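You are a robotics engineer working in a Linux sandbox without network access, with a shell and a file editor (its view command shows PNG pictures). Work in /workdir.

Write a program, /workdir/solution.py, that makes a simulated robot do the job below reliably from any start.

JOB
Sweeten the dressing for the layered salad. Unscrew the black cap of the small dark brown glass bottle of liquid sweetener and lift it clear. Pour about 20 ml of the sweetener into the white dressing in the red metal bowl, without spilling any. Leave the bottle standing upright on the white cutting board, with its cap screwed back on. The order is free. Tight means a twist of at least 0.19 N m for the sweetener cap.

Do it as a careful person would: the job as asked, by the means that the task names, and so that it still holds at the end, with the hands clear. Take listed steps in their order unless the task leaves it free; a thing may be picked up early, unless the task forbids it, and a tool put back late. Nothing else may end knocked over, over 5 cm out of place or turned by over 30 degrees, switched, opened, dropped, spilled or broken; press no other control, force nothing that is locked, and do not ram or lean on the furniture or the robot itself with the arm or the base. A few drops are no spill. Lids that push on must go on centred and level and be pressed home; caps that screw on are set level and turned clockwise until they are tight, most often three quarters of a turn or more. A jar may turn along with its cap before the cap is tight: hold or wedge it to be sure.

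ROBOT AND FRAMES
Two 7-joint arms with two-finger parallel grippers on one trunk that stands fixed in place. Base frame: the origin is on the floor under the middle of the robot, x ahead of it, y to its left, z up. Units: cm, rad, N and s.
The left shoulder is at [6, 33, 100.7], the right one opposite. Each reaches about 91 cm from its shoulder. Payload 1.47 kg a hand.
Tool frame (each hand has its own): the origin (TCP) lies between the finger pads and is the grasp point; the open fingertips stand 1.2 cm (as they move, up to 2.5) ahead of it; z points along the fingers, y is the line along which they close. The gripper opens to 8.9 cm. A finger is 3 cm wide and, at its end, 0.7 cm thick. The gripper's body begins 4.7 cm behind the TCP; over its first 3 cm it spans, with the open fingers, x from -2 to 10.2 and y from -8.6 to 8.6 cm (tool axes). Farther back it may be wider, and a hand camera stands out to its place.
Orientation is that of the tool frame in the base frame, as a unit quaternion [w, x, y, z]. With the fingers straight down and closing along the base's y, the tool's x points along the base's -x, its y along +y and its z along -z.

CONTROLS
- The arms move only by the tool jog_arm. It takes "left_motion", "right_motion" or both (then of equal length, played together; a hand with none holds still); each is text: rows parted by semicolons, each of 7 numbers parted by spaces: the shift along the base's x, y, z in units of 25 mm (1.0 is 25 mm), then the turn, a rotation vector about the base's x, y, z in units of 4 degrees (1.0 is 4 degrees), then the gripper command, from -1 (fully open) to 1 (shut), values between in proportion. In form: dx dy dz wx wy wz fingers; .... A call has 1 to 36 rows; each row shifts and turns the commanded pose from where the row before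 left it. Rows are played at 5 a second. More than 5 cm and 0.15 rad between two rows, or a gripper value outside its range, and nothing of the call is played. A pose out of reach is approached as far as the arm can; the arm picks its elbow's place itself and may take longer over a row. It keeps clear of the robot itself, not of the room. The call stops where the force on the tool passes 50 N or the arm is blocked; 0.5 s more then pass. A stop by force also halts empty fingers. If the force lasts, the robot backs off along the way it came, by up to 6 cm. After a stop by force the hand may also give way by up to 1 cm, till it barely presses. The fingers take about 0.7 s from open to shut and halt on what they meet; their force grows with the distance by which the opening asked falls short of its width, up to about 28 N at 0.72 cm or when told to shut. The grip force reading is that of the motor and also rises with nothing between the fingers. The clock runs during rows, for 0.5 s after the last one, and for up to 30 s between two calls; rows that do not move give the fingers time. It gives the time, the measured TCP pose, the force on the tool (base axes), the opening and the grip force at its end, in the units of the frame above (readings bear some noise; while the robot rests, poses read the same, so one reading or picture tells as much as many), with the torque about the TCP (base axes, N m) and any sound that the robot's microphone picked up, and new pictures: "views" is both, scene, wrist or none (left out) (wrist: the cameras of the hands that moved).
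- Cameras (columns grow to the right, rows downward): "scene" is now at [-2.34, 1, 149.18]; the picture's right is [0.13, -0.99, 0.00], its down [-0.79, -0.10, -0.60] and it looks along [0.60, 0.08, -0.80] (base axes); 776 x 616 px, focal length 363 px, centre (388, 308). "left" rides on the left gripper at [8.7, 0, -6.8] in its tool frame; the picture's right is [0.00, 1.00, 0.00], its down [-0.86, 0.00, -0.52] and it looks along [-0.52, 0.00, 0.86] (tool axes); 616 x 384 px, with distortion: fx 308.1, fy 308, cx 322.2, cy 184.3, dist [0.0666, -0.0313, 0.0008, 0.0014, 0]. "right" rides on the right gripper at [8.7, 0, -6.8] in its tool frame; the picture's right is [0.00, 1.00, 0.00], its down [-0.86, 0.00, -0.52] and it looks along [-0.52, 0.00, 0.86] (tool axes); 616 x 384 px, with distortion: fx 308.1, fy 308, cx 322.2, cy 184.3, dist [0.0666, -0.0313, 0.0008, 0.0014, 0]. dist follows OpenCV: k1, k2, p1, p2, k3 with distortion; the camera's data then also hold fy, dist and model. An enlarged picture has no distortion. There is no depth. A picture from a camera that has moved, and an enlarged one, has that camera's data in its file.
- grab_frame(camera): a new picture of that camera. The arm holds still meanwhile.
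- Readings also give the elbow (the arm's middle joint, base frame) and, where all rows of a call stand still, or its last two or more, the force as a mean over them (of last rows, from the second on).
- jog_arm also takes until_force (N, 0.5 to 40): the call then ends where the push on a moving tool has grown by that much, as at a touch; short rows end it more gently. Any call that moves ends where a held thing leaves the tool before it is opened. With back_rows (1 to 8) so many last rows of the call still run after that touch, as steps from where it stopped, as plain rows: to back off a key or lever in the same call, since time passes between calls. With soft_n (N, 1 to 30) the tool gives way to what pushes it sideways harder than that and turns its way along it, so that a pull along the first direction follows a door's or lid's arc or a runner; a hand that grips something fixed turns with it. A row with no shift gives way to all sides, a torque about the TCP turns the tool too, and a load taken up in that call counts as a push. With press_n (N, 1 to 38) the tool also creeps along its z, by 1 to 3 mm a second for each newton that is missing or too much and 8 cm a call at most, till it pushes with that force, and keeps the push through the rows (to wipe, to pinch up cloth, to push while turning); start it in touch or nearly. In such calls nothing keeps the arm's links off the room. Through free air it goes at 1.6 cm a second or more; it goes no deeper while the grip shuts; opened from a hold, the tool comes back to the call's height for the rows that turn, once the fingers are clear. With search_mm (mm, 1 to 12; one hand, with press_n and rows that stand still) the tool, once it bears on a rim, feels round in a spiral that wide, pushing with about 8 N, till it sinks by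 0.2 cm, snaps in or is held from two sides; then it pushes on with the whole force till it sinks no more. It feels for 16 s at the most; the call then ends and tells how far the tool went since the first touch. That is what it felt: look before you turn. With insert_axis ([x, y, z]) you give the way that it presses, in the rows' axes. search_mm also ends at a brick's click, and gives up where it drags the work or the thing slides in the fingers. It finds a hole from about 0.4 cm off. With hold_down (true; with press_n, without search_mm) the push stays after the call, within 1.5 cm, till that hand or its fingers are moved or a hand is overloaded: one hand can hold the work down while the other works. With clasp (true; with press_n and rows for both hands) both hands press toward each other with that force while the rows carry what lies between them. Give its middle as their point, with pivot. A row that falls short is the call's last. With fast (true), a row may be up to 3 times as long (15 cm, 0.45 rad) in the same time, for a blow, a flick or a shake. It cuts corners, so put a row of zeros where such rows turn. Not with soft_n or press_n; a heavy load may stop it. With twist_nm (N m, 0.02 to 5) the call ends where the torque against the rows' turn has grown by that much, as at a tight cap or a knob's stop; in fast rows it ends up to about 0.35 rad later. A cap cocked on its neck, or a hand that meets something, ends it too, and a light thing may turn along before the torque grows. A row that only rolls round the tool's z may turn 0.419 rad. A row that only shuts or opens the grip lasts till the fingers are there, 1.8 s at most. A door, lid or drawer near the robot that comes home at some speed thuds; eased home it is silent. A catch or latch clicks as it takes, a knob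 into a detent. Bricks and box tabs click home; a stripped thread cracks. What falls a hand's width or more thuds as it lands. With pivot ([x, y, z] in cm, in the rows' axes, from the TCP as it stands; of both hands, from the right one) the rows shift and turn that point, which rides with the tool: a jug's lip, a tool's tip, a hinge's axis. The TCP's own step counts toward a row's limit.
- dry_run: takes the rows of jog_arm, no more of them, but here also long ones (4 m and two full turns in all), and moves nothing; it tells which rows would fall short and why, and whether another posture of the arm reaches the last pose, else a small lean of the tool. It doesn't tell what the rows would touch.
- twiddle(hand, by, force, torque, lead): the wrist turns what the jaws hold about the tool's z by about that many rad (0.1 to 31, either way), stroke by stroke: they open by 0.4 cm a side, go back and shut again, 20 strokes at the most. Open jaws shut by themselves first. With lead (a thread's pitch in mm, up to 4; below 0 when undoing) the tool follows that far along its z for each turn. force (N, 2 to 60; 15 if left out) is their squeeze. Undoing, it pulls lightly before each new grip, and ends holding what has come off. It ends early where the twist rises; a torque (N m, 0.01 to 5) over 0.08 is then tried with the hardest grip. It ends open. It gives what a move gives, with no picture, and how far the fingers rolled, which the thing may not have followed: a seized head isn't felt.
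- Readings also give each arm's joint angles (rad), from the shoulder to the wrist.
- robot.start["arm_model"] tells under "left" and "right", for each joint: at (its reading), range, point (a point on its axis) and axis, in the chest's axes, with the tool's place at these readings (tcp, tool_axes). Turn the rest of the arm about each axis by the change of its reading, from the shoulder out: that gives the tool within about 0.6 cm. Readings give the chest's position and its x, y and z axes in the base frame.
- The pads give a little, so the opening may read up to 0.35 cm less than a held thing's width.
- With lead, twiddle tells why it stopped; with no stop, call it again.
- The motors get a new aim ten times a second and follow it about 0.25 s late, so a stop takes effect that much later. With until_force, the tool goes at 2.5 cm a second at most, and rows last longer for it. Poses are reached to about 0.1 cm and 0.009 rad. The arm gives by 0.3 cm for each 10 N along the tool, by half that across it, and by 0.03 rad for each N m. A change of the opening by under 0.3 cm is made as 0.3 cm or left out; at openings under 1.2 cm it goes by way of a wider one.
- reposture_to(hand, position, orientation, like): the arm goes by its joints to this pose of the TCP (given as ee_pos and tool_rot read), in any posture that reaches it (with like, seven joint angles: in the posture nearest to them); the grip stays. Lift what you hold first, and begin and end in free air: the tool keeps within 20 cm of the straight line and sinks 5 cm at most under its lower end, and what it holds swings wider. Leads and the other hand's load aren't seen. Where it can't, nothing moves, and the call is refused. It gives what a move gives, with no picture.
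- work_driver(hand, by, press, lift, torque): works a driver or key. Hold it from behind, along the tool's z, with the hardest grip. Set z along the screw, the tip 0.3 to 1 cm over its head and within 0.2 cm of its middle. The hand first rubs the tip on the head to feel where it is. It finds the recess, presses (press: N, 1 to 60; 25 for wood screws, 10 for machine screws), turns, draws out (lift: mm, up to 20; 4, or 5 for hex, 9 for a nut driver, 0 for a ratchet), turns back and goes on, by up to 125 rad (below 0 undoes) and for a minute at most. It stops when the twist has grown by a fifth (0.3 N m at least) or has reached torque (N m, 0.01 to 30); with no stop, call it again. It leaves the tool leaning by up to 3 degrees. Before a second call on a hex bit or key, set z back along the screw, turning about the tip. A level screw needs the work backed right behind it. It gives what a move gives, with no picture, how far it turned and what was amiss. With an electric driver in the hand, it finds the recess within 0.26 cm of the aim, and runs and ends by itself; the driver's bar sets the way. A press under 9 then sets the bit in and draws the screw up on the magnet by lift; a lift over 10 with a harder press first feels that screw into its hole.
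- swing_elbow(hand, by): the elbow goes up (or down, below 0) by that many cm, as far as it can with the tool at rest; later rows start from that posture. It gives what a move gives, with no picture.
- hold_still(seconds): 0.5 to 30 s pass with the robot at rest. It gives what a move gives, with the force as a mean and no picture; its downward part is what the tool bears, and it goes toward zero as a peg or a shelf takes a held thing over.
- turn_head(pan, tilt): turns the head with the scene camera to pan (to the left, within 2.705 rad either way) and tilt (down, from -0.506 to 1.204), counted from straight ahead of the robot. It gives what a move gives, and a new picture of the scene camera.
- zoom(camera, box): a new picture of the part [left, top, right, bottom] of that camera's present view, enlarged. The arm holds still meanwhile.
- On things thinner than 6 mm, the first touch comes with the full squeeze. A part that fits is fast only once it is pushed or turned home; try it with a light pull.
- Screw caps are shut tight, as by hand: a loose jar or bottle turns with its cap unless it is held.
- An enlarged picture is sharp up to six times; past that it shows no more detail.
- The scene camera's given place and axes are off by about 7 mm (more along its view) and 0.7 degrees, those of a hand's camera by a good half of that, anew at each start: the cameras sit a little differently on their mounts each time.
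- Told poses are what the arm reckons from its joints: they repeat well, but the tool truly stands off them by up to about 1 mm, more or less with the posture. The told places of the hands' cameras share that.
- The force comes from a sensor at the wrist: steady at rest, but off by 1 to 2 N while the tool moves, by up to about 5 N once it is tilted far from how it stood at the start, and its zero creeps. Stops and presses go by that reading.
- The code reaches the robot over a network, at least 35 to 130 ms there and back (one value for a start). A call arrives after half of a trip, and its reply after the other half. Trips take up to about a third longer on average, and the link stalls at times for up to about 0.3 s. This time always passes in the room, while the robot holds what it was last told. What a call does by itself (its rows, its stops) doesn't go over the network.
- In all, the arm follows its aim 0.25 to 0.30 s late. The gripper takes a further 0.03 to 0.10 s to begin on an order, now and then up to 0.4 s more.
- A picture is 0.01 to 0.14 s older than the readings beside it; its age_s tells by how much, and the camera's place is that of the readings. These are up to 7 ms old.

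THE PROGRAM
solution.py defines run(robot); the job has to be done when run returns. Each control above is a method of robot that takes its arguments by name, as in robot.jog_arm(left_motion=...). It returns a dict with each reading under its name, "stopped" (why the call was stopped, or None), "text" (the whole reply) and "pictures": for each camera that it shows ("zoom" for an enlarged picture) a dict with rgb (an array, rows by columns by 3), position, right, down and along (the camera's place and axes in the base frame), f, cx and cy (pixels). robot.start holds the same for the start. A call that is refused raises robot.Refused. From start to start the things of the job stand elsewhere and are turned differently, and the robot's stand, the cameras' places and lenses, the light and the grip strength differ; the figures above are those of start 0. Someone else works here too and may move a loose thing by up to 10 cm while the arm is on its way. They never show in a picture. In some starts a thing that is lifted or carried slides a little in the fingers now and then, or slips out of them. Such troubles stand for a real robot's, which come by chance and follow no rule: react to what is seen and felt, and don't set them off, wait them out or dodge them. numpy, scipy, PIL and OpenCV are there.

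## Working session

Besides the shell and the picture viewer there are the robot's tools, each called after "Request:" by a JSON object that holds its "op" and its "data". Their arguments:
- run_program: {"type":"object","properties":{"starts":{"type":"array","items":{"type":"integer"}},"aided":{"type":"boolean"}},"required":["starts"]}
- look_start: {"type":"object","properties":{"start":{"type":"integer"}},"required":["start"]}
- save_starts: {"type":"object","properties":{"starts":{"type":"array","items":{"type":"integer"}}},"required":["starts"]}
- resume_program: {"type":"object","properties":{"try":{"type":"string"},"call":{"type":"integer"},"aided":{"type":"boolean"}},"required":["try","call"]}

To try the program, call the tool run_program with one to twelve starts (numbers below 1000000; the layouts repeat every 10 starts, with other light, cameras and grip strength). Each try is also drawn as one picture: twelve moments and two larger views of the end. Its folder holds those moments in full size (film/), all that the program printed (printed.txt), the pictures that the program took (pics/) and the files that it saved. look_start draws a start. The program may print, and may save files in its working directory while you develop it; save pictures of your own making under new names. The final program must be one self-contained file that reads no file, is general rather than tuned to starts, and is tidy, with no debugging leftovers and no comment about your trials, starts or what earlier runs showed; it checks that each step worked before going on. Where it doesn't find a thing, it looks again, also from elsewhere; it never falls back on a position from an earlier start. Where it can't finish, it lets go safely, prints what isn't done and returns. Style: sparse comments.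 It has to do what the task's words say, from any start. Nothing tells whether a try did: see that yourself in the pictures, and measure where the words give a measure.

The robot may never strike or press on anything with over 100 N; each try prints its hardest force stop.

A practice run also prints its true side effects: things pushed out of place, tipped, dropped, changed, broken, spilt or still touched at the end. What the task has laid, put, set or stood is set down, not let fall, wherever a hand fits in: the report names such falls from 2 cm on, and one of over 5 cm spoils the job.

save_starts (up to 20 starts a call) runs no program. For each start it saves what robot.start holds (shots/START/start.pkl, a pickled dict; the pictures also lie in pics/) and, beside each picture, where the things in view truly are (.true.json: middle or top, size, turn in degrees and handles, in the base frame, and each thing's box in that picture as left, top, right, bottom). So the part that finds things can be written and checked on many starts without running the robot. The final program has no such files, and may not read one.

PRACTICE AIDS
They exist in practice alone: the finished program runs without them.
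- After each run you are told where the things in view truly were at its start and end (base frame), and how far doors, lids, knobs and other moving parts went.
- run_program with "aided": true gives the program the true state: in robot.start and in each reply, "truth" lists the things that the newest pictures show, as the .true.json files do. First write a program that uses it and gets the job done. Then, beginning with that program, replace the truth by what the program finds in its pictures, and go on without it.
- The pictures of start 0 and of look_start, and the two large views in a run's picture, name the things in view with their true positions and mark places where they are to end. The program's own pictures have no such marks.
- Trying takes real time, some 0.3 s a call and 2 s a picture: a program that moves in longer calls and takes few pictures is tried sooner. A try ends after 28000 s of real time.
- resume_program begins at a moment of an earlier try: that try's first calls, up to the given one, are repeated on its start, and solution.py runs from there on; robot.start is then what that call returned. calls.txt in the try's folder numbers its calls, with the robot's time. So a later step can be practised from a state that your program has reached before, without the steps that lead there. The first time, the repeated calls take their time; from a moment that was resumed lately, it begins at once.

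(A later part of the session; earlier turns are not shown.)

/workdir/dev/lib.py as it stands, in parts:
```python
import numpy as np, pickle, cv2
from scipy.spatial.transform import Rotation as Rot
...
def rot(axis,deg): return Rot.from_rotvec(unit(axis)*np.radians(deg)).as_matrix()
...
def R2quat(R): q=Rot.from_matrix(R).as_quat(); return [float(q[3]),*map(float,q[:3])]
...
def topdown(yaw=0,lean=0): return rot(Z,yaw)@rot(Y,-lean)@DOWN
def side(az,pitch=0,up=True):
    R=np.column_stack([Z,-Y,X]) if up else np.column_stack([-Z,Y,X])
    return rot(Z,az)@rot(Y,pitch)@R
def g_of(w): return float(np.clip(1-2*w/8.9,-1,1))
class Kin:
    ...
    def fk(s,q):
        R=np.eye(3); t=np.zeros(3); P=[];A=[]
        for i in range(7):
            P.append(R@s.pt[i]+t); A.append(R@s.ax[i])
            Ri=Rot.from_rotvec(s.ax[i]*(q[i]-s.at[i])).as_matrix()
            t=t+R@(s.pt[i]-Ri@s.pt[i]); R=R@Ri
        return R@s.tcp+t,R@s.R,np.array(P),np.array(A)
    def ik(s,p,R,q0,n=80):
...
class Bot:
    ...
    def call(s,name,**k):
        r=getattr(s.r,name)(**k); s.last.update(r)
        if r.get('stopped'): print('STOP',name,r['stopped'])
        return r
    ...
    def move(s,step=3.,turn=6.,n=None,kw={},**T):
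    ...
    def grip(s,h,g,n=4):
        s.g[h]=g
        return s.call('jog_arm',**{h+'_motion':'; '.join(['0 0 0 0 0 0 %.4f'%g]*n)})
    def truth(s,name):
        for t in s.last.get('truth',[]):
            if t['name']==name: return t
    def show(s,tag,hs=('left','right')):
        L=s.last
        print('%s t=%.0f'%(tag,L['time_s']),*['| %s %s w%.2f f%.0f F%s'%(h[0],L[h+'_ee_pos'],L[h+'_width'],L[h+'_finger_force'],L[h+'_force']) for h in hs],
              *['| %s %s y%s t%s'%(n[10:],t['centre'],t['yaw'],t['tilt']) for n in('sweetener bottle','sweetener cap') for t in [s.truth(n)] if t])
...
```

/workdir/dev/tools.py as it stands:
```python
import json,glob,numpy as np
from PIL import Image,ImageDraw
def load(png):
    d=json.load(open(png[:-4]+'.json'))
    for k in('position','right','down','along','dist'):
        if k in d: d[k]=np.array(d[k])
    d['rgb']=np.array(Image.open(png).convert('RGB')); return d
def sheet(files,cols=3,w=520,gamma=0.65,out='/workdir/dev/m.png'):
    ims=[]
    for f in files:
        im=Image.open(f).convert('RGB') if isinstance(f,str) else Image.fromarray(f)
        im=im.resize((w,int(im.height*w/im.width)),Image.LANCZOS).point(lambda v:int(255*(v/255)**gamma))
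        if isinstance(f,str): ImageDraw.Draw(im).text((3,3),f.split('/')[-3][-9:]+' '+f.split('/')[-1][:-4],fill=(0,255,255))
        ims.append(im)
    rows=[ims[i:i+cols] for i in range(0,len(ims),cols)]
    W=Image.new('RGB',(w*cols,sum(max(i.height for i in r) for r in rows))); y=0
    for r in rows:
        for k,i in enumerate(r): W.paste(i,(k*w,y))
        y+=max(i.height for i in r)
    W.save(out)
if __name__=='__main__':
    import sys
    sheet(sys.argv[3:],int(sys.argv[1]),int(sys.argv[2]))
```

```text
lift t=14 | l [52.99, 3.0, 108.05] w2.72 f28 F[-0.1, 0.2, -1.7] | bottle [53.0, 3.0, 102.1] y0.0 t1 | cap [53.0, 3.1, 104.7] y0.0 t1
lift t=15 | l [52.98, 3.04, 111.98] w2.72 f27 F[0.2, -0.2, -1.8] | bottle [53.0, 3.1, 106.0] y0.0 t1 | cap [53.0, 3.1, 108.6] y0.0 t1
lift t=17 | l [53.01, 2.98, 114.98] w2.72 f28 F[0.1, 0.0, -1.5] | bottle [53.0, 3.0, 109.0] y0.0 t1 | cap [53.0, 3.1, 111.7] y0.0 t1
work t=19 | l [41.99, 8.0, 114.96] w2.72 f28 F[0.1, 0.3, -1.7] | bottle [42.0, 8.0, 109.0] y0.0 t1 | cap [42.0, 8.1, 111.6] y0.0 t1
hold t=30 | l [42.02, 8.0, 114.96] w2.72 f28 F[0.2, 0.4, -1.5] | bottle [42.0, 8.0, 109.0] y0.0 t1 | cap [42.0, 8.1, 111.6] y0.0 t1
hold t=40 | l [42.03, 8.0, 114.96] w2.72 f28 F[-0.2, 0.2, -1.7] | bottle [42.0, 8.0, 109.0] y0.0 t0 | cap [42.0, 8.1, 111.6] y0.0 t0
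hold t=51 | l [42.03, 8.0, 114.96] w2.72 f28 F[-0.2, 0.5, -1.7] | bottle [42.0, 8.0, 109.0] y0.0 t0 | cap [42.0, 8.1, 111.6] y0.0 t0
board t=53 | l [44.02, 22.09, 112.01] w2.72 f28 F[-0.3, 0.3, -1.3] | bottle [44.0, 22.1, 106.0] y0.0 t0 | cap [44.0, 22.1, 108.7] y0.0 t0
STOP jog_arm stopped in row 20 (left hand): the force on the tool changed by as much as was asked; the commanded pose now lies on the row's line, as far along as the tool got
SHORT left [ 44.  22. 102.] [ 44.06  21.98 103.43] 
set t=58 | l [44.06, 21.98, 103.43] w2.72 f28 F[-0.4, 0.2, -0.1] | bottle [44.0, 22.0, 97.5] y0.0 t0 | cap [44.0, 22.0, 100.1] y0.0 t0
end t=61 | l [43.98, 22.0, 112.05] w5.00 f0 F[0.0, 0.4, 0.1] | bottle [44.0, 22.0, 97.5] y0.0 t0 | cap [44.0, 22.0, 100.1] y0.0 t0

start 9: the program ran to its end; ended at 60 s after 18 calls; force stops 0; side effects: none; picture: runs/004_start9/film.png
truly, at the start (base frame, cm): sweetener bottle middle [53.0, -2.0, 96.5], turned 0.0 degrees; steel bowl middle [57.0, -21.1, 95.8], turned 90.0 degrees; cutting board middle [46.1, 23.4, 91.9], turned 12.0 degrees; sweetener cap middle [53.0, -2.0, 99.1], turned 0.0 degrees; lettuce scrap middle [43.5, 37.0, 92.5], turned 25.0 degrees
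truly, at the end (base frame, cm): sweetener bottle middle [44.1, 21.9, 97.5], turned 0.0 degrees; steel bowl middle [57.0, -21.1, 95.8], turned 90.0 degrees; cutting board middle [46.1, 23.4, 91.9], turned 12.0 degrees; sweetener cap middle [44.1, 21.9, 100.1], turned 0.0 degrees; lettuce scrap middle [43.5, 37.0, 92.5], turned 25.0 degrees; lettuce scrap middle [50.0, 46.5, 91.5], turned 20.0 degrees; jar lid middle [69.5, 6.0, 92.2], turned 0.0 degrees; onion bowl middle [56.9, 52.7, 94.7], turned 0.0 degrees; lettuce scrap middle [44.9, 54.6, 91.5], turned 50.0 degrees; celery bowl middle [69.7, 44.7, 94.7], turned 0.0 degrees; spoon middle [68.5, -2.5, 92.3], turned 4.0 degrees; cutlery drawer middle [53.0, 42.5, 75.4], slid to 0.0 (shut 0.0, open 38.0); mayonnaise jar middle [84.9, 18.2, 99.8], turned -41.0 degrees; pea bowl middle [64.5, -39.0, 94.4], turned 0.0 degrees
truly, parts that move: measure drawer slides from 0 (shut) to 380 (open) mm: 0 at the start, 0 to 0 on the way, 0 at the end; cutlery drawer slides from 0 (shut) to 380 (open) mm: 0 at the start, 0 to 0 on the way, 0 at the end
0 F[-0.2, 0.3, 0.3] | bottle [53.0, -2.0, 96.5] y0.0 t0 | cap [53.0, -2.0, 99.1] y0.0 t0
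above t=4 | l [52.95, -1.96, 108.94] w5.02 f0 F[0.5, -0.1, -0.1] | r [36.03, -24.96, 123.98] w8.89 f0 F[-0.3, -0.2, 0.5] | bottle [53.0, -2.0, 96.5] y0.0 t0 | cap [53.0, -2.0, 99.1] y0.0 t0
down t=8 | l [52.97, -2.01, 102.32] w5.02 f0 F[0.2, 0.2, 0.4] | r [36.02, -24.96, 123.99] w8.89 f0 F[-0.2, -0.2, 0.2] | bottle [53.0, -2.0, 96.5] y0.0 t0 | cap [53.0, -2.0, 99.1] y0.0 t0
grip t=10 | l [52.98, -2.0, 102.35] w2.74 f28 F[0.3, 0.4, -0.1] | r [36.02, -24.96, 123.99] w8.89 f0 F[-0.3, -0.2, 0.3] | bottle [53.0, -2.0, 96.5] y0.0 t0 | cap [53.0, -2.0, 99.1] y0.0 t0
lift t=11 | l [52.97, -2.0, 103.38] w2.74 f28 F[0.6, 0.4, -2.1] | bottle [53.0, -2.0, 97.5] y0.0 t0 | cap [53.0, -2.0, 100.1] y0.0 t0
lift t=12 | l [52.97, -2.03, 104.96] w2.74 f28 F[0.0, -0.2, -1.8] | bottle [53.0, -2.0, 99.1] y0.0 t0 | cap [53.0, -2.0, 101.7] y0.0 t0
lift t=13 | l [53.07, -1.99, 108.02] w2.74 f28 F[0.3, 0.0, -2.0] | bottle [53.1, -2.0, 102.1] y0.0 t0 | cap [53.1, -2.0, 104.8] y0.0 t0
lift t=15 | l [52.95, -1.95, 111.99] w2.74 f28 F[-0.1, 0.3, -1.8] | bottle [53.0, -2.0, 106.1] y0.0 t0 | cap [53.0, -2.0, 108.8] y0.0 t0
lift t=16 | l [53.02, -2.0, 115.02] w2.74 f28 F[0.0, -0.2, -1.9] | bottle [53.1, -2.0, 109.2] y0.0 t0 | cap [53.1, -2.0, 111.8] y0.0 t0
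work t=18 | l [41.97, 8.01, 114.97] w2.74 f28 F[0.7, -0.1, -1.9] | bottle [42.0, 8.0, 109.1] y0.0 t0 | cap [42.1, 8.0, 111.7] y0.0 t0
hold t=29 | l [41.99, 8.0, 115.04] w2.74 f28 F[0.6, 0.1, -2.2] | bottle [42.1, 8.0, 109.2] y0.0 t0 | cap [42.1, 8.0, 111.8] y0.0 t0
hold t=39 | l [41.99, 8.0, 115.04] w2.74 f27 F[0.3, -0.2, -2.0] | bottle [42.1, 8.0, 109.2] y0.0 t0 | cap [42.1, 8.0, 111.8] y0.0 t0
hold t=50 | l [41.99, 8.0, 115.04] w2.74 f28 F[0.6, 0.0, -2.1] | bottle [42.0, 8.0, 109.2] y0.0 t0 | cap [42.1, 8.0, 111.8] y0.0 t0
board t=52 | l [43.99, 22.05, 112.01] w2.74 f27 F[0.4, -0.3, -1.1] | bottle [44.1, 22.0, 106.1] y0.0 t0 | cap [44.1, 22.0, 108.8] y0.0 t0
STOP jog_arm stopped in row 20 (left hand): the force on the tool changed by as much as was asked; the commanded pose now lies on the row's line, as far along as the tool got
SHORT left [ 44.  22. 102.] [ 44.02  21.97 103.33] 
set t=57 | l [44.02, 21.97, 103.33] w2.74 f28 F[-0.1, -0.3, 0.1] | bottle [44.1, 21.9, 97.5] y0.0 t0 | cap [44.1, 21.9, 100.1] y0.0 t0
end t=60 | l [43.86, 21.97, 112.03] w5.02 f0 F[-0.3, -0.4, -0.5] | bottle [44.1, 21.9, 97.5] y0.0 t0 | cap [44.1, 21.9, 100.1] y0.0 t0
```

```bash
cd /workdir; grep -h SHORT runs/004_start5/printed.txt | head -3; ls runs/004_start0/pics/*.png; python3 dev/tools.py 2 700 runs/004_start0/pics/00[1-9]*.png
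```

```text
SHORT left [ 58.  -2. 116.] [ 52.5    1.04 118.78] 
SHORT right [ 36. -25. 124.] [ 35.22 -22.64 124.86] 
SHORT left [ 58.  -2. 112.] [ 57.92  -1.96 110.24] 
runs/004_start0/pics/000_left.png
runs/004_start0/pics/000_right.png
runs/004_start0/pics/000_scene.png
runs/004_start0/pics/001_scene.png
runs/004_start0/pics/002_left.png
runs/004_start0/pics/013_scene.png
```

View /workdir/dev/m.png

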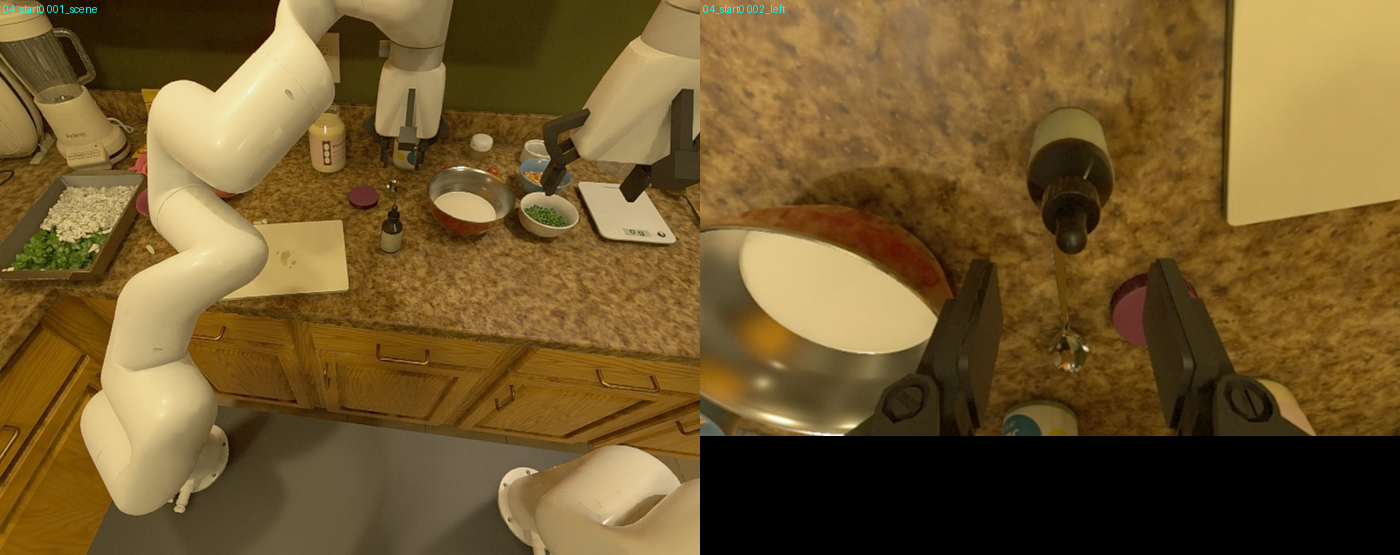

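```bash
cd /workdir/dev; python3 - <<'EOF'
from lib import *
np.set_printoptions(precision=2,suppress=True,linewidth=150)
d=pickle.load(open('../shots/0/start.pkl','rb'))
K=Kin(d['arm_model']['right'])
for name,q0 in [('a',[0.1,-0.6,0.6,2.6,0,-0.8,0.5]),('b',[-0.3,0.2,1.0,2.6,-1.4,-0.9,2]),('c',[0.5,-0.3,0.,2.6,0,-0.8,0.7])]:
  q=q0
  for p,R in [((35,0,109),side(48,-5)),((42,8,108),side(48,-5)),((49,-26,110),rot([np.cos(.3),np.sin(.3),0],-90)@side(17,-5)),((72,-26,110),rot([np.cos(.3),np.sin(.3),0],-90)@side(17,-5))]:
    q,e=K.ik(np.array(p),R,q); print(name,p,q,round(e,2),K.fk(q)[2][[3,5]].ravel())
EOF
```

```text
a (35, 0, 109) [-0.08 -0.1   0.92  2.93  0.01 -1.39  0.08] 0.01 [  6.48 -28.84 130.17  19.44 -18.19  99.32]
a (42, 8, 108) [ 0.01  0.38  0.95  2.56  0.05 -1.33 -0.32] 0.0 [ 19.61 -28.67 126.82  24.18  -8.19  98.66]
a (49, -26, 110) [-0.72 -0.2   0.51  2.88 -0.64 -1.27 -1.23] 0.02 [  6.68 -30.2  130.32  27.11 -37.64 102.75]
a (72, -26, 110) [-0.6   0.5   0.6   2.08 -0.56 -0.89 -1.5 ] 0.01 [ 22.43 -40.58 124.34  49.38 -35.83 102.33]
b (35, 0, 109) [-0.79 -0.86  1.38  2.92 -0.16 -1.45  0.91] 0.0 [ -5.64 -14.05 120.48  23.26 -21.96 102.18]
b (42, 8, 108) [-1.1  -0.89  1.68  2.56 -0.06 -1.33  0.9 ] 0.0 [  0.14 -10.11 118.79  30.27 -13.96 101.17]
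b (49, -26, 110) [-1.67 -0.71  1.28  2.8  -0.63 -1.61 -0.71] 0.02 [ 12.69 -15.54 123.86  28.35 -40.67 104.98]
b (72, -26, 110) [-2.41 -0.81  1.98  1.95 -0.5  -1.29 -0.58] 0.0 [ 25.99 -21.45 119.48  51.57 -41.21 105.77]
c (35, 0, 109) [ 0.55 -0.06  0.31  2.93  0.03 -1.39  0.01] 0.0 [  7.84 -29.99 130.25  19.07 -17.84  99.28]
c (42, 8, 108) [ 0.57  0.25  0.32  2.57  0.03 -1.32 -0.09] 0.0 [ 15.22 -25.19 127.9   25.5   -9.33  98.3 ]
c (49, -26, 110) [-0.   -0.18 -0.18  2.9  -0.61 -1.2  -1.36] 0.0 [  5.73 -33.93 130.45  26.78 -36.8  102.48]
c (72, -26, 110) [ 0.    0.44 -0.14  2.03 -0.6  -1.02 -1.16] 0.0 [ 23.3  -33.63 124.91  50.32 -38.12 102.94]
```

```bash
cd /workdir; python3 - <<'EOF'
s=open('dev/lib.py').read()
s=s.replace("import numpy as np, pickle, cv2","import numpy as np, pickle, cv2, builtins\nLOG=None\ndef print(*a):\n    global LOG\n    LOG=LOG or open('log.txt','w'); builtins.print(*a,file=LOG,flush=True)")
open('dev/lib.py','w').write(s)
EOF
cat > dev/e2.py <<'EOF'
def head(r): return r['text'].split('time_s')[0][:400].replace('\n',' ')
def run(robot):
    b=Bot(robot)
    B=np.array(b.truth('sweetener bottle')['centre']); 
    W=np.array([42,8,0.]); RS=side(48,-5); a=RS[:,2]
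    b.move(left=([B[0],B[1],109],topdown(0),g_of(5)))
    r=b.call('reposture_to',hand='right',position=[38,-14,116],orientation=R2quat(side(30,5)),like=[0.5,-0.1,0.2,2.9,0,-1.3,0]); print(head(r),r['right_joint angles'])
    B=np.array(b.truth('sweetener bottle')['centre']); 
    b.move(left=([B[0],B[1],109],topdown(0)))
    b.move(left=([B[0],B[1],102.4],None),step=1,kw=dict(until_force=6))
    b.grip('left',1); b.show('grip')
    b.move(left=([B[0],B[1],106],None),step=1)
    b.move(left=(W+115*Z,topdown(138-180)),step=2); b.show('work'); print(b.last['left_joint angles'])
    G=W+108*Z
    b.move(right=(G-11*a,RS),kw=dict(views='both')); b.show('pre'); print(b.last['right_joint angles'])
    b.move(right=(G-0.5*a,RS),step=1,kw=dict(views='both',until_force=5)); b.show('in')
    b.grip('right',1); b.show('grip')
    for c in('left','right','scene'): b.call('grab_frame',camera=c)
    r=b.call('twiddle',hand='left',by=-10,force=28,lead=-3); print(head(r)); b.show('tw'); print(b.last['left_joint angles'],b.last['left_torque'])
    for c in('left','right','scene'): b.call('grab_frame',camera=c)
EOF
cat dev/lib.py dev/e2.py > solution.py
```

```text
(no output)
```

Request:
{"op": "run_program", "data": {"starts": [0], "aided": true}}

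```text
start 0: the program ran to its end; ended at 48 s after 17 calls; force stops 0; side effects: sweetener is still touched; sweetener/cap is still touched; picture: runs/005_start0/film.png
truly, at the start (base frame, cm): sweetener bottle middle [53.0, -2.0, 96.5], turned 0.0 degrees; steel bowl middle [64.7, -19.8, 95.8], turned 10.0 degrees; cutting board middle [46.1, 23.4, 91.9], turned 12.0 degrees; sweetener cap middle [53.0, -2.0, 99.1], turned 0.0 degrees
truly, at the end (base frame, cm): sweetener bottle middle [41.8, 8.0, 109.1], turned -42.0 degrees; steel bowl middle [64.7, -19.8, 95.8], turned 10.0 degrees; cutting board middle [46.1, 23.4, 91.9], turned 12.0 degrees; sweetener cap middle [41.8, 8.0, 112.5], turned -90.0 degrees; jar lid middle [69.5, 6.0, 92.2], turned 0.0 degrees; lettuce scrap middle [43.5, 37.0, 92.5], turned 25.0 degrees; lettuce scrap middle [50.2, 37.0, 92.5], turned 110.0 degrees; spoon middle [68.5, -2.5, 92.3], turned 4.0 degrees; measure drawer middle [53.0, -7.5, 75.4], slid to 0.0 (shut 0.0, open 38.0); lettuce scrap middle [50.0, 46.5, 91.5], turned 20.0 degrees
truly, parts that move: measure drawer slides from 0 (shut) to 380 (open) mm: 0 at the start, 0 to 0 on the way, 0 at the end
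```

```bash
cd /workdir; cat runs/005_start0/log.txt; tail -8 runs/005_start0/calls.txt; python3 dev/tools.py 3 560 $(ls runs/005_start0/pics/*.png | tail -10 | grep -v 009_scene|tail -9)
```

```text
 [-0.005, -0.951, 0.091, 2.998, -0.908, -0.625, 0.845]
grip t=15 | l [53.03, -1.98, 102.34] w2.73 f28 F[0.3, -0.4, 0.5] | r [37.99, -14.01, 116.06] w8.87 f0 F[-0.2, -0.5, -1.7] | bottle [53.0, -2.0, 96.5] y0.0 t0 | cap [53.0, -2.0, 99.1] y0.0 t0
work t=21 | l [41.98, 8.07, 114.99] w2.73 f28 F[0.3, 0.1, -1.5] | r [38.0, -14.01, 116.06] w8.87 f0 F[0.0, -0.2, -1.6] | bottle [41.9, 8.1, 109.1] y-42.0 t0 | cap [41.9, 8.1, 111.7] y-42.0 t0
[-0.644, 0.86, 2.073, 1.55, -0.799, 1.963, -2.618]
pre t=23 | l [42.01, 7.92, 115.04] w2.73 f28 F[0.7, 0.1, -1.6] | r [34.72, -0.24, 106.92] w8.87 f0 F[0.2, -0.1, -1.3] | bottle [41.9, 8.0, 109.1] y-42.0 t0 | cap [41.9, 7.9, 111.7] y-42.0 t0
[-0.023, 0.066, 0.909, 2.937, 0.047, -1.496, -0.063]
in t=28 | l [42.0, 7.95, 115.05] w2.73 f28 F[0.1, 0.2, -1.7] | r [41.62, 7.72, 108.0] w8.87 f0 F[-0.3, 0.3, -1.8] | bottle [41.9, 8.0, 109.1] y-42.0 t0 | cap [41.9, 8.0, 111.8] y-42.0 t0
grip t=29 | l [41.96, 7.96, 115.04] w2.73 f28 F[-1.9, 1.0, -1.3] | r [41.6, 7.73, 107.99] w4.87 f27 F[1.8, -0.5, -1.3] | bottle [41.9, 8.0, 109.1] y-42.0 t1 | cap [41.9, 8.0, 111.8] y-42.0 t1
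STOP twiddle it has come off its thread and is still held

tw t=48 | l [41.87, 7.85, 115.89] w2.73 f28 F[0.2, 0.1, 0.0] | r [41.53, 7.76, 107.95] w4.84 f28 F[0.1, 0.2, -1.4] | bottle [41.8, 8.0, 109.1] y-42.0 t0 | cap [41.8, 8.0, 112.5] y-90.0 t0
[-1.466, 0.161, 2.196, 1.581, -0.136, 1.658, 2.269] [-0.01, 0.01, 0.0]
10 29.4 s jog_arm
11 29.5 s grab_frame
12 29.6 s grab_frame
13 29.6 s grab_frame
14 48.1 s twiddle
15 48.1 s grab_frame
16 48.2 s grab_frame
17 48.3 s grab_frame
```

View /workdir/dev/m.png

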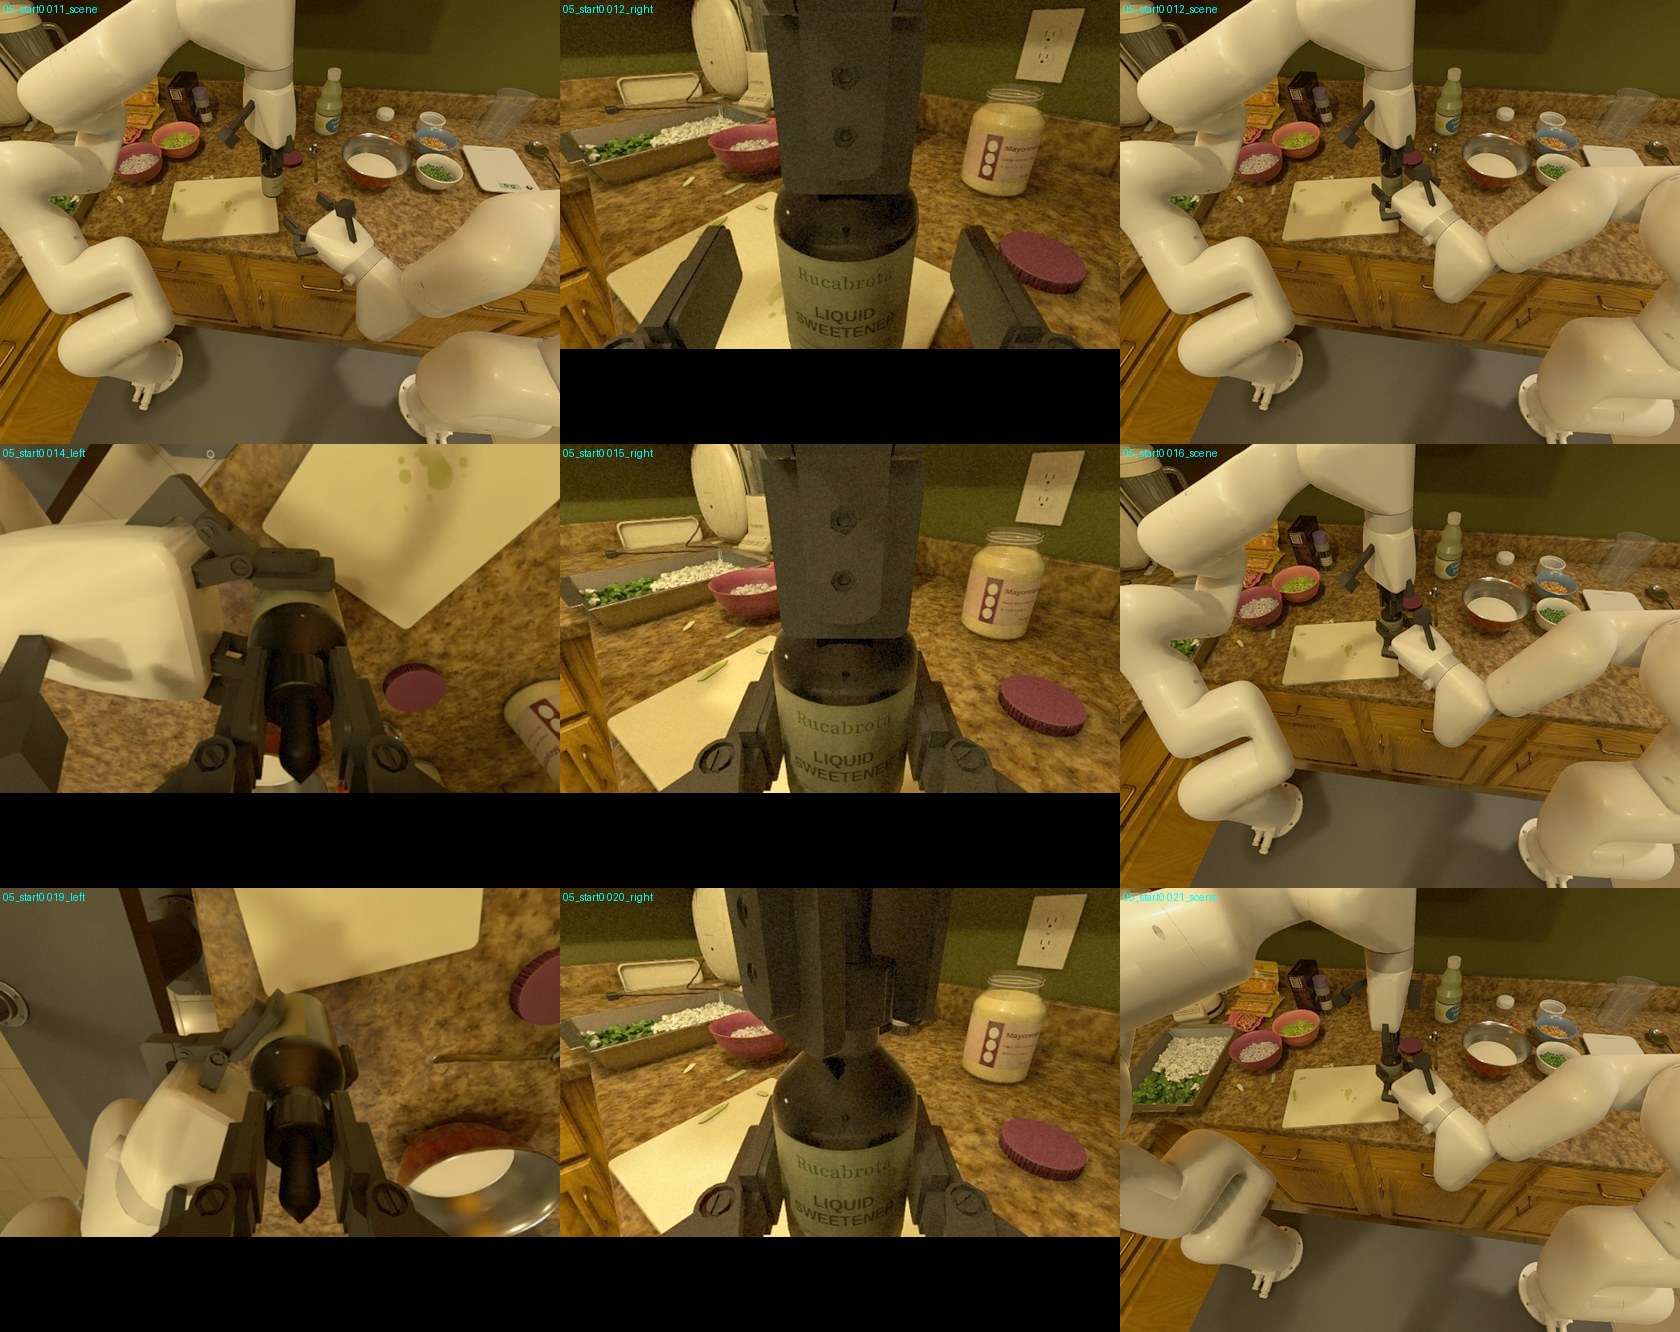

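```bash
cd /workdir; cat > dev/e3.py <<'EOF'
def head(r): return r['text'].split('time_s')[0][:400].replace('\n',' ')
def run(robot):
    b=Bot(robot)
    C=np.array(b.truth('steel bowl')['centre'])
    pl,Rl=b.p('left'),b.R('left'); pr,Rr=b.p('right'),b.R('right')
    m=Rr.T@(np.array([41.8,8.0,114.1])-pr)
    for dz in(3,6,9):
        b.move(left=(pl+dz*Z,None),step=1); b.show('lift')
        b.call('grab_frame',camera='right')
    b.call('grab_frame',camera='left')
    b.call('zoom',camera='right',box=[220,0,420,130])
    az=22; d=rot(Z,az+60)@X; ax=np.cross(Z,d)
    R0=side(az,-5)
    def pose(th,z):
        R=rot(ax,th)@R0; M=np.array([C[0],C[1],z])-1.5*d
        return M-R@m,R
    b.move(right=(pr+[3,-8,4],None))
    b.move(right=pose(0,117),kw=dict(views='both')); b.show('over')
    b.move(right=pose(45,112),turn=4,kw=dict(views='both')); b.show('45')
    for th in range(55,101,3):
        r=b.move(right=pose(th,np.interp(th,[45,90],[112,108])),turn=1,kw=dict(views='wrist')); b.show('%d'%th,['right']); print(head(r))
        if th%2==0: 
            pic=robot.start['pictures'].get('scene') or b.call('grab_frame',camera='scene')['pictures']['scene']
    b.move(right=pose(45,112),turn=4,kw=dict(views='both')); b.show('45')
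EOF
cat dev/lib.py dev/e3.py > solution.py
```

```text
(no output)
```

Request:
{"op": "resume_program", "data": {"try": "005_start0", "call": 14, "aided": true}}

```text
start 0: the program ran to its end; ended at 87 s after 36 calls; force stops 0; side effects: sweetener tipped; sweetener is still touched; sweetener/cap is still touched; picture: runs/006_start0/film.png
truly, at the start (base frame, cm): sweetener bottle middle [53.0, -2.0, 96.5], turned 0.0 degrees; steel bowl middle [64.7, -19.8, 95.8], turned 10.0 degrees; cutting board middle [46.1, 23.4, 91.9], turned 12.0 degrees; sweetener cap middle [53.0, -2.0, 99.1], turned 0.0 degrees
truly, at the end (base frame, cm): sweetener bottle middle [63.8, -25.0, 108.4], turned -55.0 degrees; steel bowl middle [64.7, -19.8, 95.8], turned 10.0 degrees; cutting board middle [46.1, 23.4, 91.9], turned 12.0 degrees; sweetener cap middle [41.9, 8.1, 121.5], turned -90.0 degrees; pea bowl middle [64.5, -39.0, 94.4], turned 0.0 degrees; cherry tomato middle [83.0, -25.0, 92.8], turned 0.0 degrees; cheese bowl middle [79.5, -41.5, 94.4], turned 0.0 degrees; cherry tomato middle [85.0, -30.0, 92.8], turned 50.0 degrees; cherry tomato middle [84.0, -17.0, 92.8], turned 100.0 degrees; spoon middle [68.5, -2.5, 92.3], turned 4.0 degrees; lemon juice cap middle [88.6, -5.5, 111.7], turned -62.0 degrees; lemon juice bottle middle [88.6, -5.5, 102.0], turned -62.0 degrees; timer dial middle [95.0, -27.0, 96.2], turned to 0.0 degrees (shut 0.0, open 355.0); kitchen timer middle [95.0, -27.0, 93.1], turned -80.0 degrees; jar lid middle [69.5, 6.0, 92.2], turned 0.0 degrees; ramekin middle [94.0, -44.0, 93.7], turned 0.0 degrees
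truly, parts that move: measure drawer slides from 0 (shut) to 380 (open) mm: 0 at the start, 0 to 0 on the way, 0 at the end; timer dial turns from 0 (shut) to 355 (open) degrees: 0 at the start, 0 to 0 on the way, 0 at the end
```

```bash
cd /workdir; cut -c1-150 runs/006_start0/log.txt | grep -v '^ *$'; ls runs/006_start0/pics/*.png | xargs -n1 basename | tr '\n' ' '
```

```text
lift t=49 | l [41.83, 7.91, 118.9] w2.73 f28 F[0.2, -0.2, 0.2] | r [41.55, 7.75, 107.96] w4.84 f28 F[-0.2, 0.3, -1.5] | bottle [41.8, 8.0, 109.1] y-42
lift t=51 | l [41.87, 7.78, 121.89] w2.73 f28 F[0.2, 0.0, -0.1] | r [41.55, 7.74, 107.96] w4.84 f27 F[0.1, 0.1, -1.1] | bottle [41.8, 8.0, 109.1] y-42
lift t=52 | l [41.93, 8.02, 124.9] w2.73 f28 F[0.7, 0.2, 0.4] | r [41.55, 7.76, 107.96] w4.84 f27 F[0.0, 0.3, -1.6] | bottle [41.8, 8.0, 109.1] y-42.0
over t=56 | l [41.93, 8.0, 124.87] w2.73 f28 F[0.4, 0.1, -0.1] | r [64.18, -21.4, 110.82] w4.84 f26 F[-0.1, -0.1, -4.1] | bottle [64.4, -21.3, 111.8] 
45 t=60 | l [41.93, 8.0, 124.87] w2.73 f28 F[0.1, 0.1, -0.1] | r [63.56, -25.56, 107.82] w4.84 f27 F[0.1, -0.1, -2.8] | bottle [63.9, -24.8, 108.4] y-
55 t=62 | r [63.42, -26.36, 107.66] w4.84 f27 F[0.0, -0.3, -3.4] | bottle [63.8, -25.5, 108.1] y-48.0 t55 | cap [41.9, 8.1, 121.5] y-90.0 t0
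58 t=64 | r [63.53, -26.46, 107.73] w4.84 f27 F[0.4, -0.6, -3.1] | bottle [63.9, -25.6, 108.1] y-47.0 t58 | cap [41.9, 8.1, 121.5] y-90.0 t0
61 t=65 | r [63.41, -26.61, 107.65] w4.84 f27 F[0.1, -0.2, -3.3] | bottle [63.8, -25.7, 108.0] y-44.0 t61 | cap [41.9, 8.1, 121.5] y-90.0 t0
64 t=67 | r [63.4, -26.69, 107.8] w4.84 f27 F[0.2, -0.4, -2.9] | bottle [63.8, -25.8, 108.1] y-41.0 t64 | cap [41.9, 8.1, 121.5] y-90.0 t0
67 t=68 | r [63.36, -26.97, 107.63] w4.84 f26 F[0.2, -0.6, -2.9] | bottle [63.7, -26.1, 107.9] y-38.0 t67 | cap [41.9, 8.1, 121.5] y-90.0 t0
70 t=69 | r [63.38, -27.01, 107.84] w4.84 f26 F[0.3, -1.0, -2.3] | bottle [63.8, -26.1, 108.1] y-35.0 t70 | cap [41.9, 8.1, 121.5] y-90.0 t0
73 t=71 | r [63.33, -26.99, 107.83] w4.84 f26 F[0.5, -0.2, -2.7] | bottle [63.7, -26.0, 108.0] y-31.0 t73 | cap [41.9, 8.1, 121.5] y-90.0 t0
76 t=72 | r [63.32, -27.24, 107.87] w4.84 f27 F[0.2, -0.2, -2.9] | bottle [63.7, -26.3, 108.0] y-28.0 t76 | cap [41.9, 8.1, 121.5] y-90.0 t0
79 t=74 | r [63.33, -27.31, 107.99] w4.84 f27 F[-0.3, -0.7, -2.8] | bottle [63.7, -26.4, 108.0] y-24.0 t79 | cap [41.9, 8.1, 121.5] y-90.0 t0
82 t=75 | r [63.36, -27.18, 107.96] w4.84 f27 F[0.0, -0.3, -3.0] | bottle [63.7, -26.3, 107.9] y-20.0 t82 | cap [41.9, 8.1, 121.5] y-90.0 t0
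85 t=76 | r [63.26, -27.36, 108.08] w4.84 f27 F[0.3, -0.4, -2.7] | bottle [63.7, -26.4, 108.0] y-15.0 t85 | cap [41.9, 8.1, 121.5] y-90.0 t0
88 t=78 | r [63.31, -27.29, 108.03] w4.84 f27 F[0.4, -0.4, -3.1] | bottle [63.7, -26.4, 107.9] y-12.0 t88 | cap [41.9, 8.1, 121.5] y-90.0 t0
91 t=79 | r [63.35, -27.35, 108.26] w4.84 f26 F[0.5, -0.6, -3.1] | bottle [63.7, -26.4, 108.1] y-7.0 t91 | cap [41.9, 8.1, 121.5] y-90.0 t0
94 t=80 | r [63.34, -27.33, 108.54] w4.84 f27 F[0.6, -0.2, -2.8] | bottle [63.7, -26.4, 108.3] y-2.0 t94 | cap [41.9, 8.1, 121.5] y-90.0 t0
97 t=82 | r [63.33, -27.25, 108.88] w4.84 f27 F[0.3, -0.7, -2.7] | bottle [63.7, -26.4, 108.6] y2.0 t97 | cap [41.9, 8.1, 121.5] y-90.0 t0
100 t=84 | r [63.35, -27.2, 109.21] w4.84 f26 F[0.4, -0.6, -3.0] | bottle [63.7, -26.3, 108.9] y7.0 t100 | cap [41.9, 8.1, 121.5] y-90.0 t0
45 t=87 | l [41.92, 8.0, 124.87] w2.73 f28 F[0.2, 0.0, 0.1] | r [63.47, -25.73, 107.85] w4.84 f26 F[-0.1, 0.1, -2.7] | bottle [63.8, -25.0, 108.4] y-5
022_right.png 024_right.png 026_right.png 027_left.png 028_zoom.png 031_right.png 031_scene.png 032_right.png 032_scene.png 033_right.png 034_right.png 035_scene.png 036_right.png 037_right.png 038_scene.png 039_right.png 040_right.png 041_scene.png 042_right.png 043_right.png 044_scene.png 045_right.png 046_right.png 047_scene.png 048_right.png 049_right.png 050_scene.png 051_right.png 052_right.png 053_scene.png 054_right.png 055_right.png 056_scene.png 057_right.png 057_scene.png 
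```

```bash
cd /workdir/runs/006_start0/pics; python3 /workdir/dev/tools.py 4 440 $(for n in 024_right 026_right 027_left 028_zoom 032_right 036_right 039_right 042_right 043_right 045_right 046_right 048_right 049_right 052_right 055_right 057_right; do echo $PWD/$n.png; done)
```

```text
(no output)
```

View /workdir/dev/m.png

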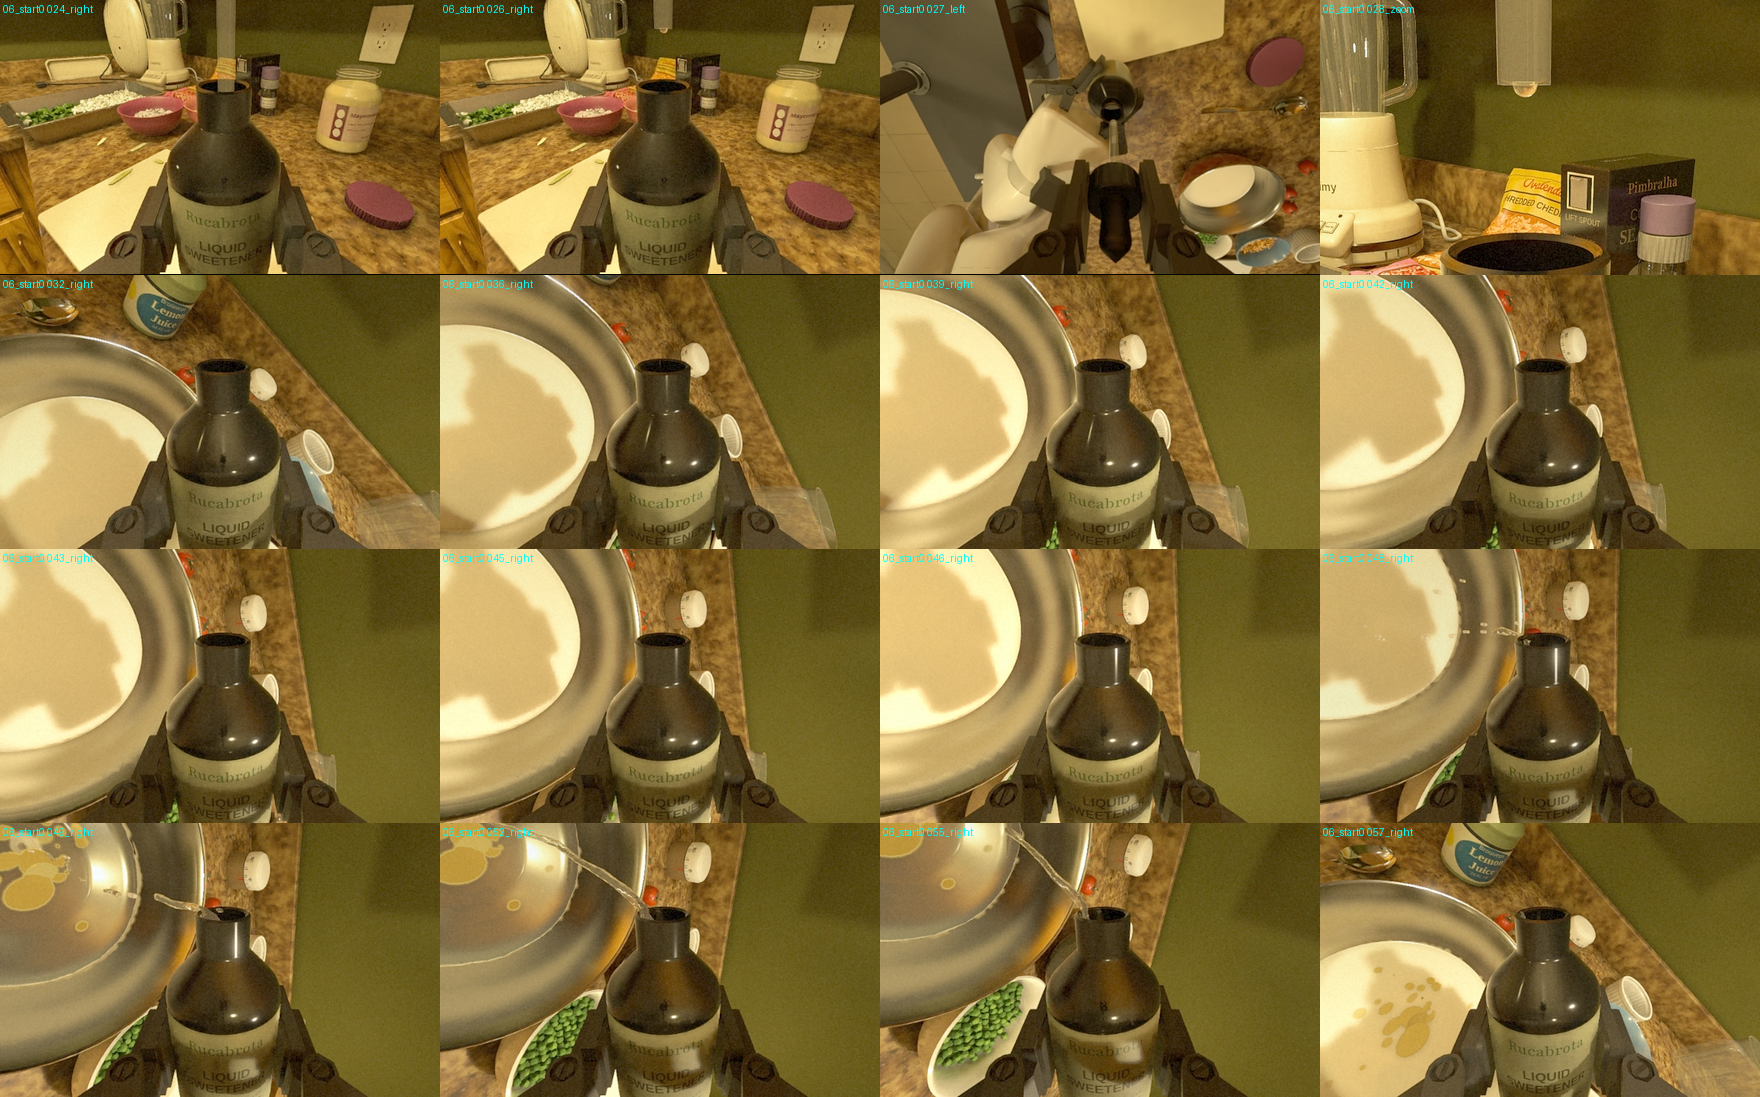

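```bash
cd /workdir/runs/006_start0/pics; python3 /workdir/dev/tools.py 2 850 $(for n in 032_right 057_right 048_right 049_right ; do echo $PWD/$n.png; done)
```

```text
(no output)
```

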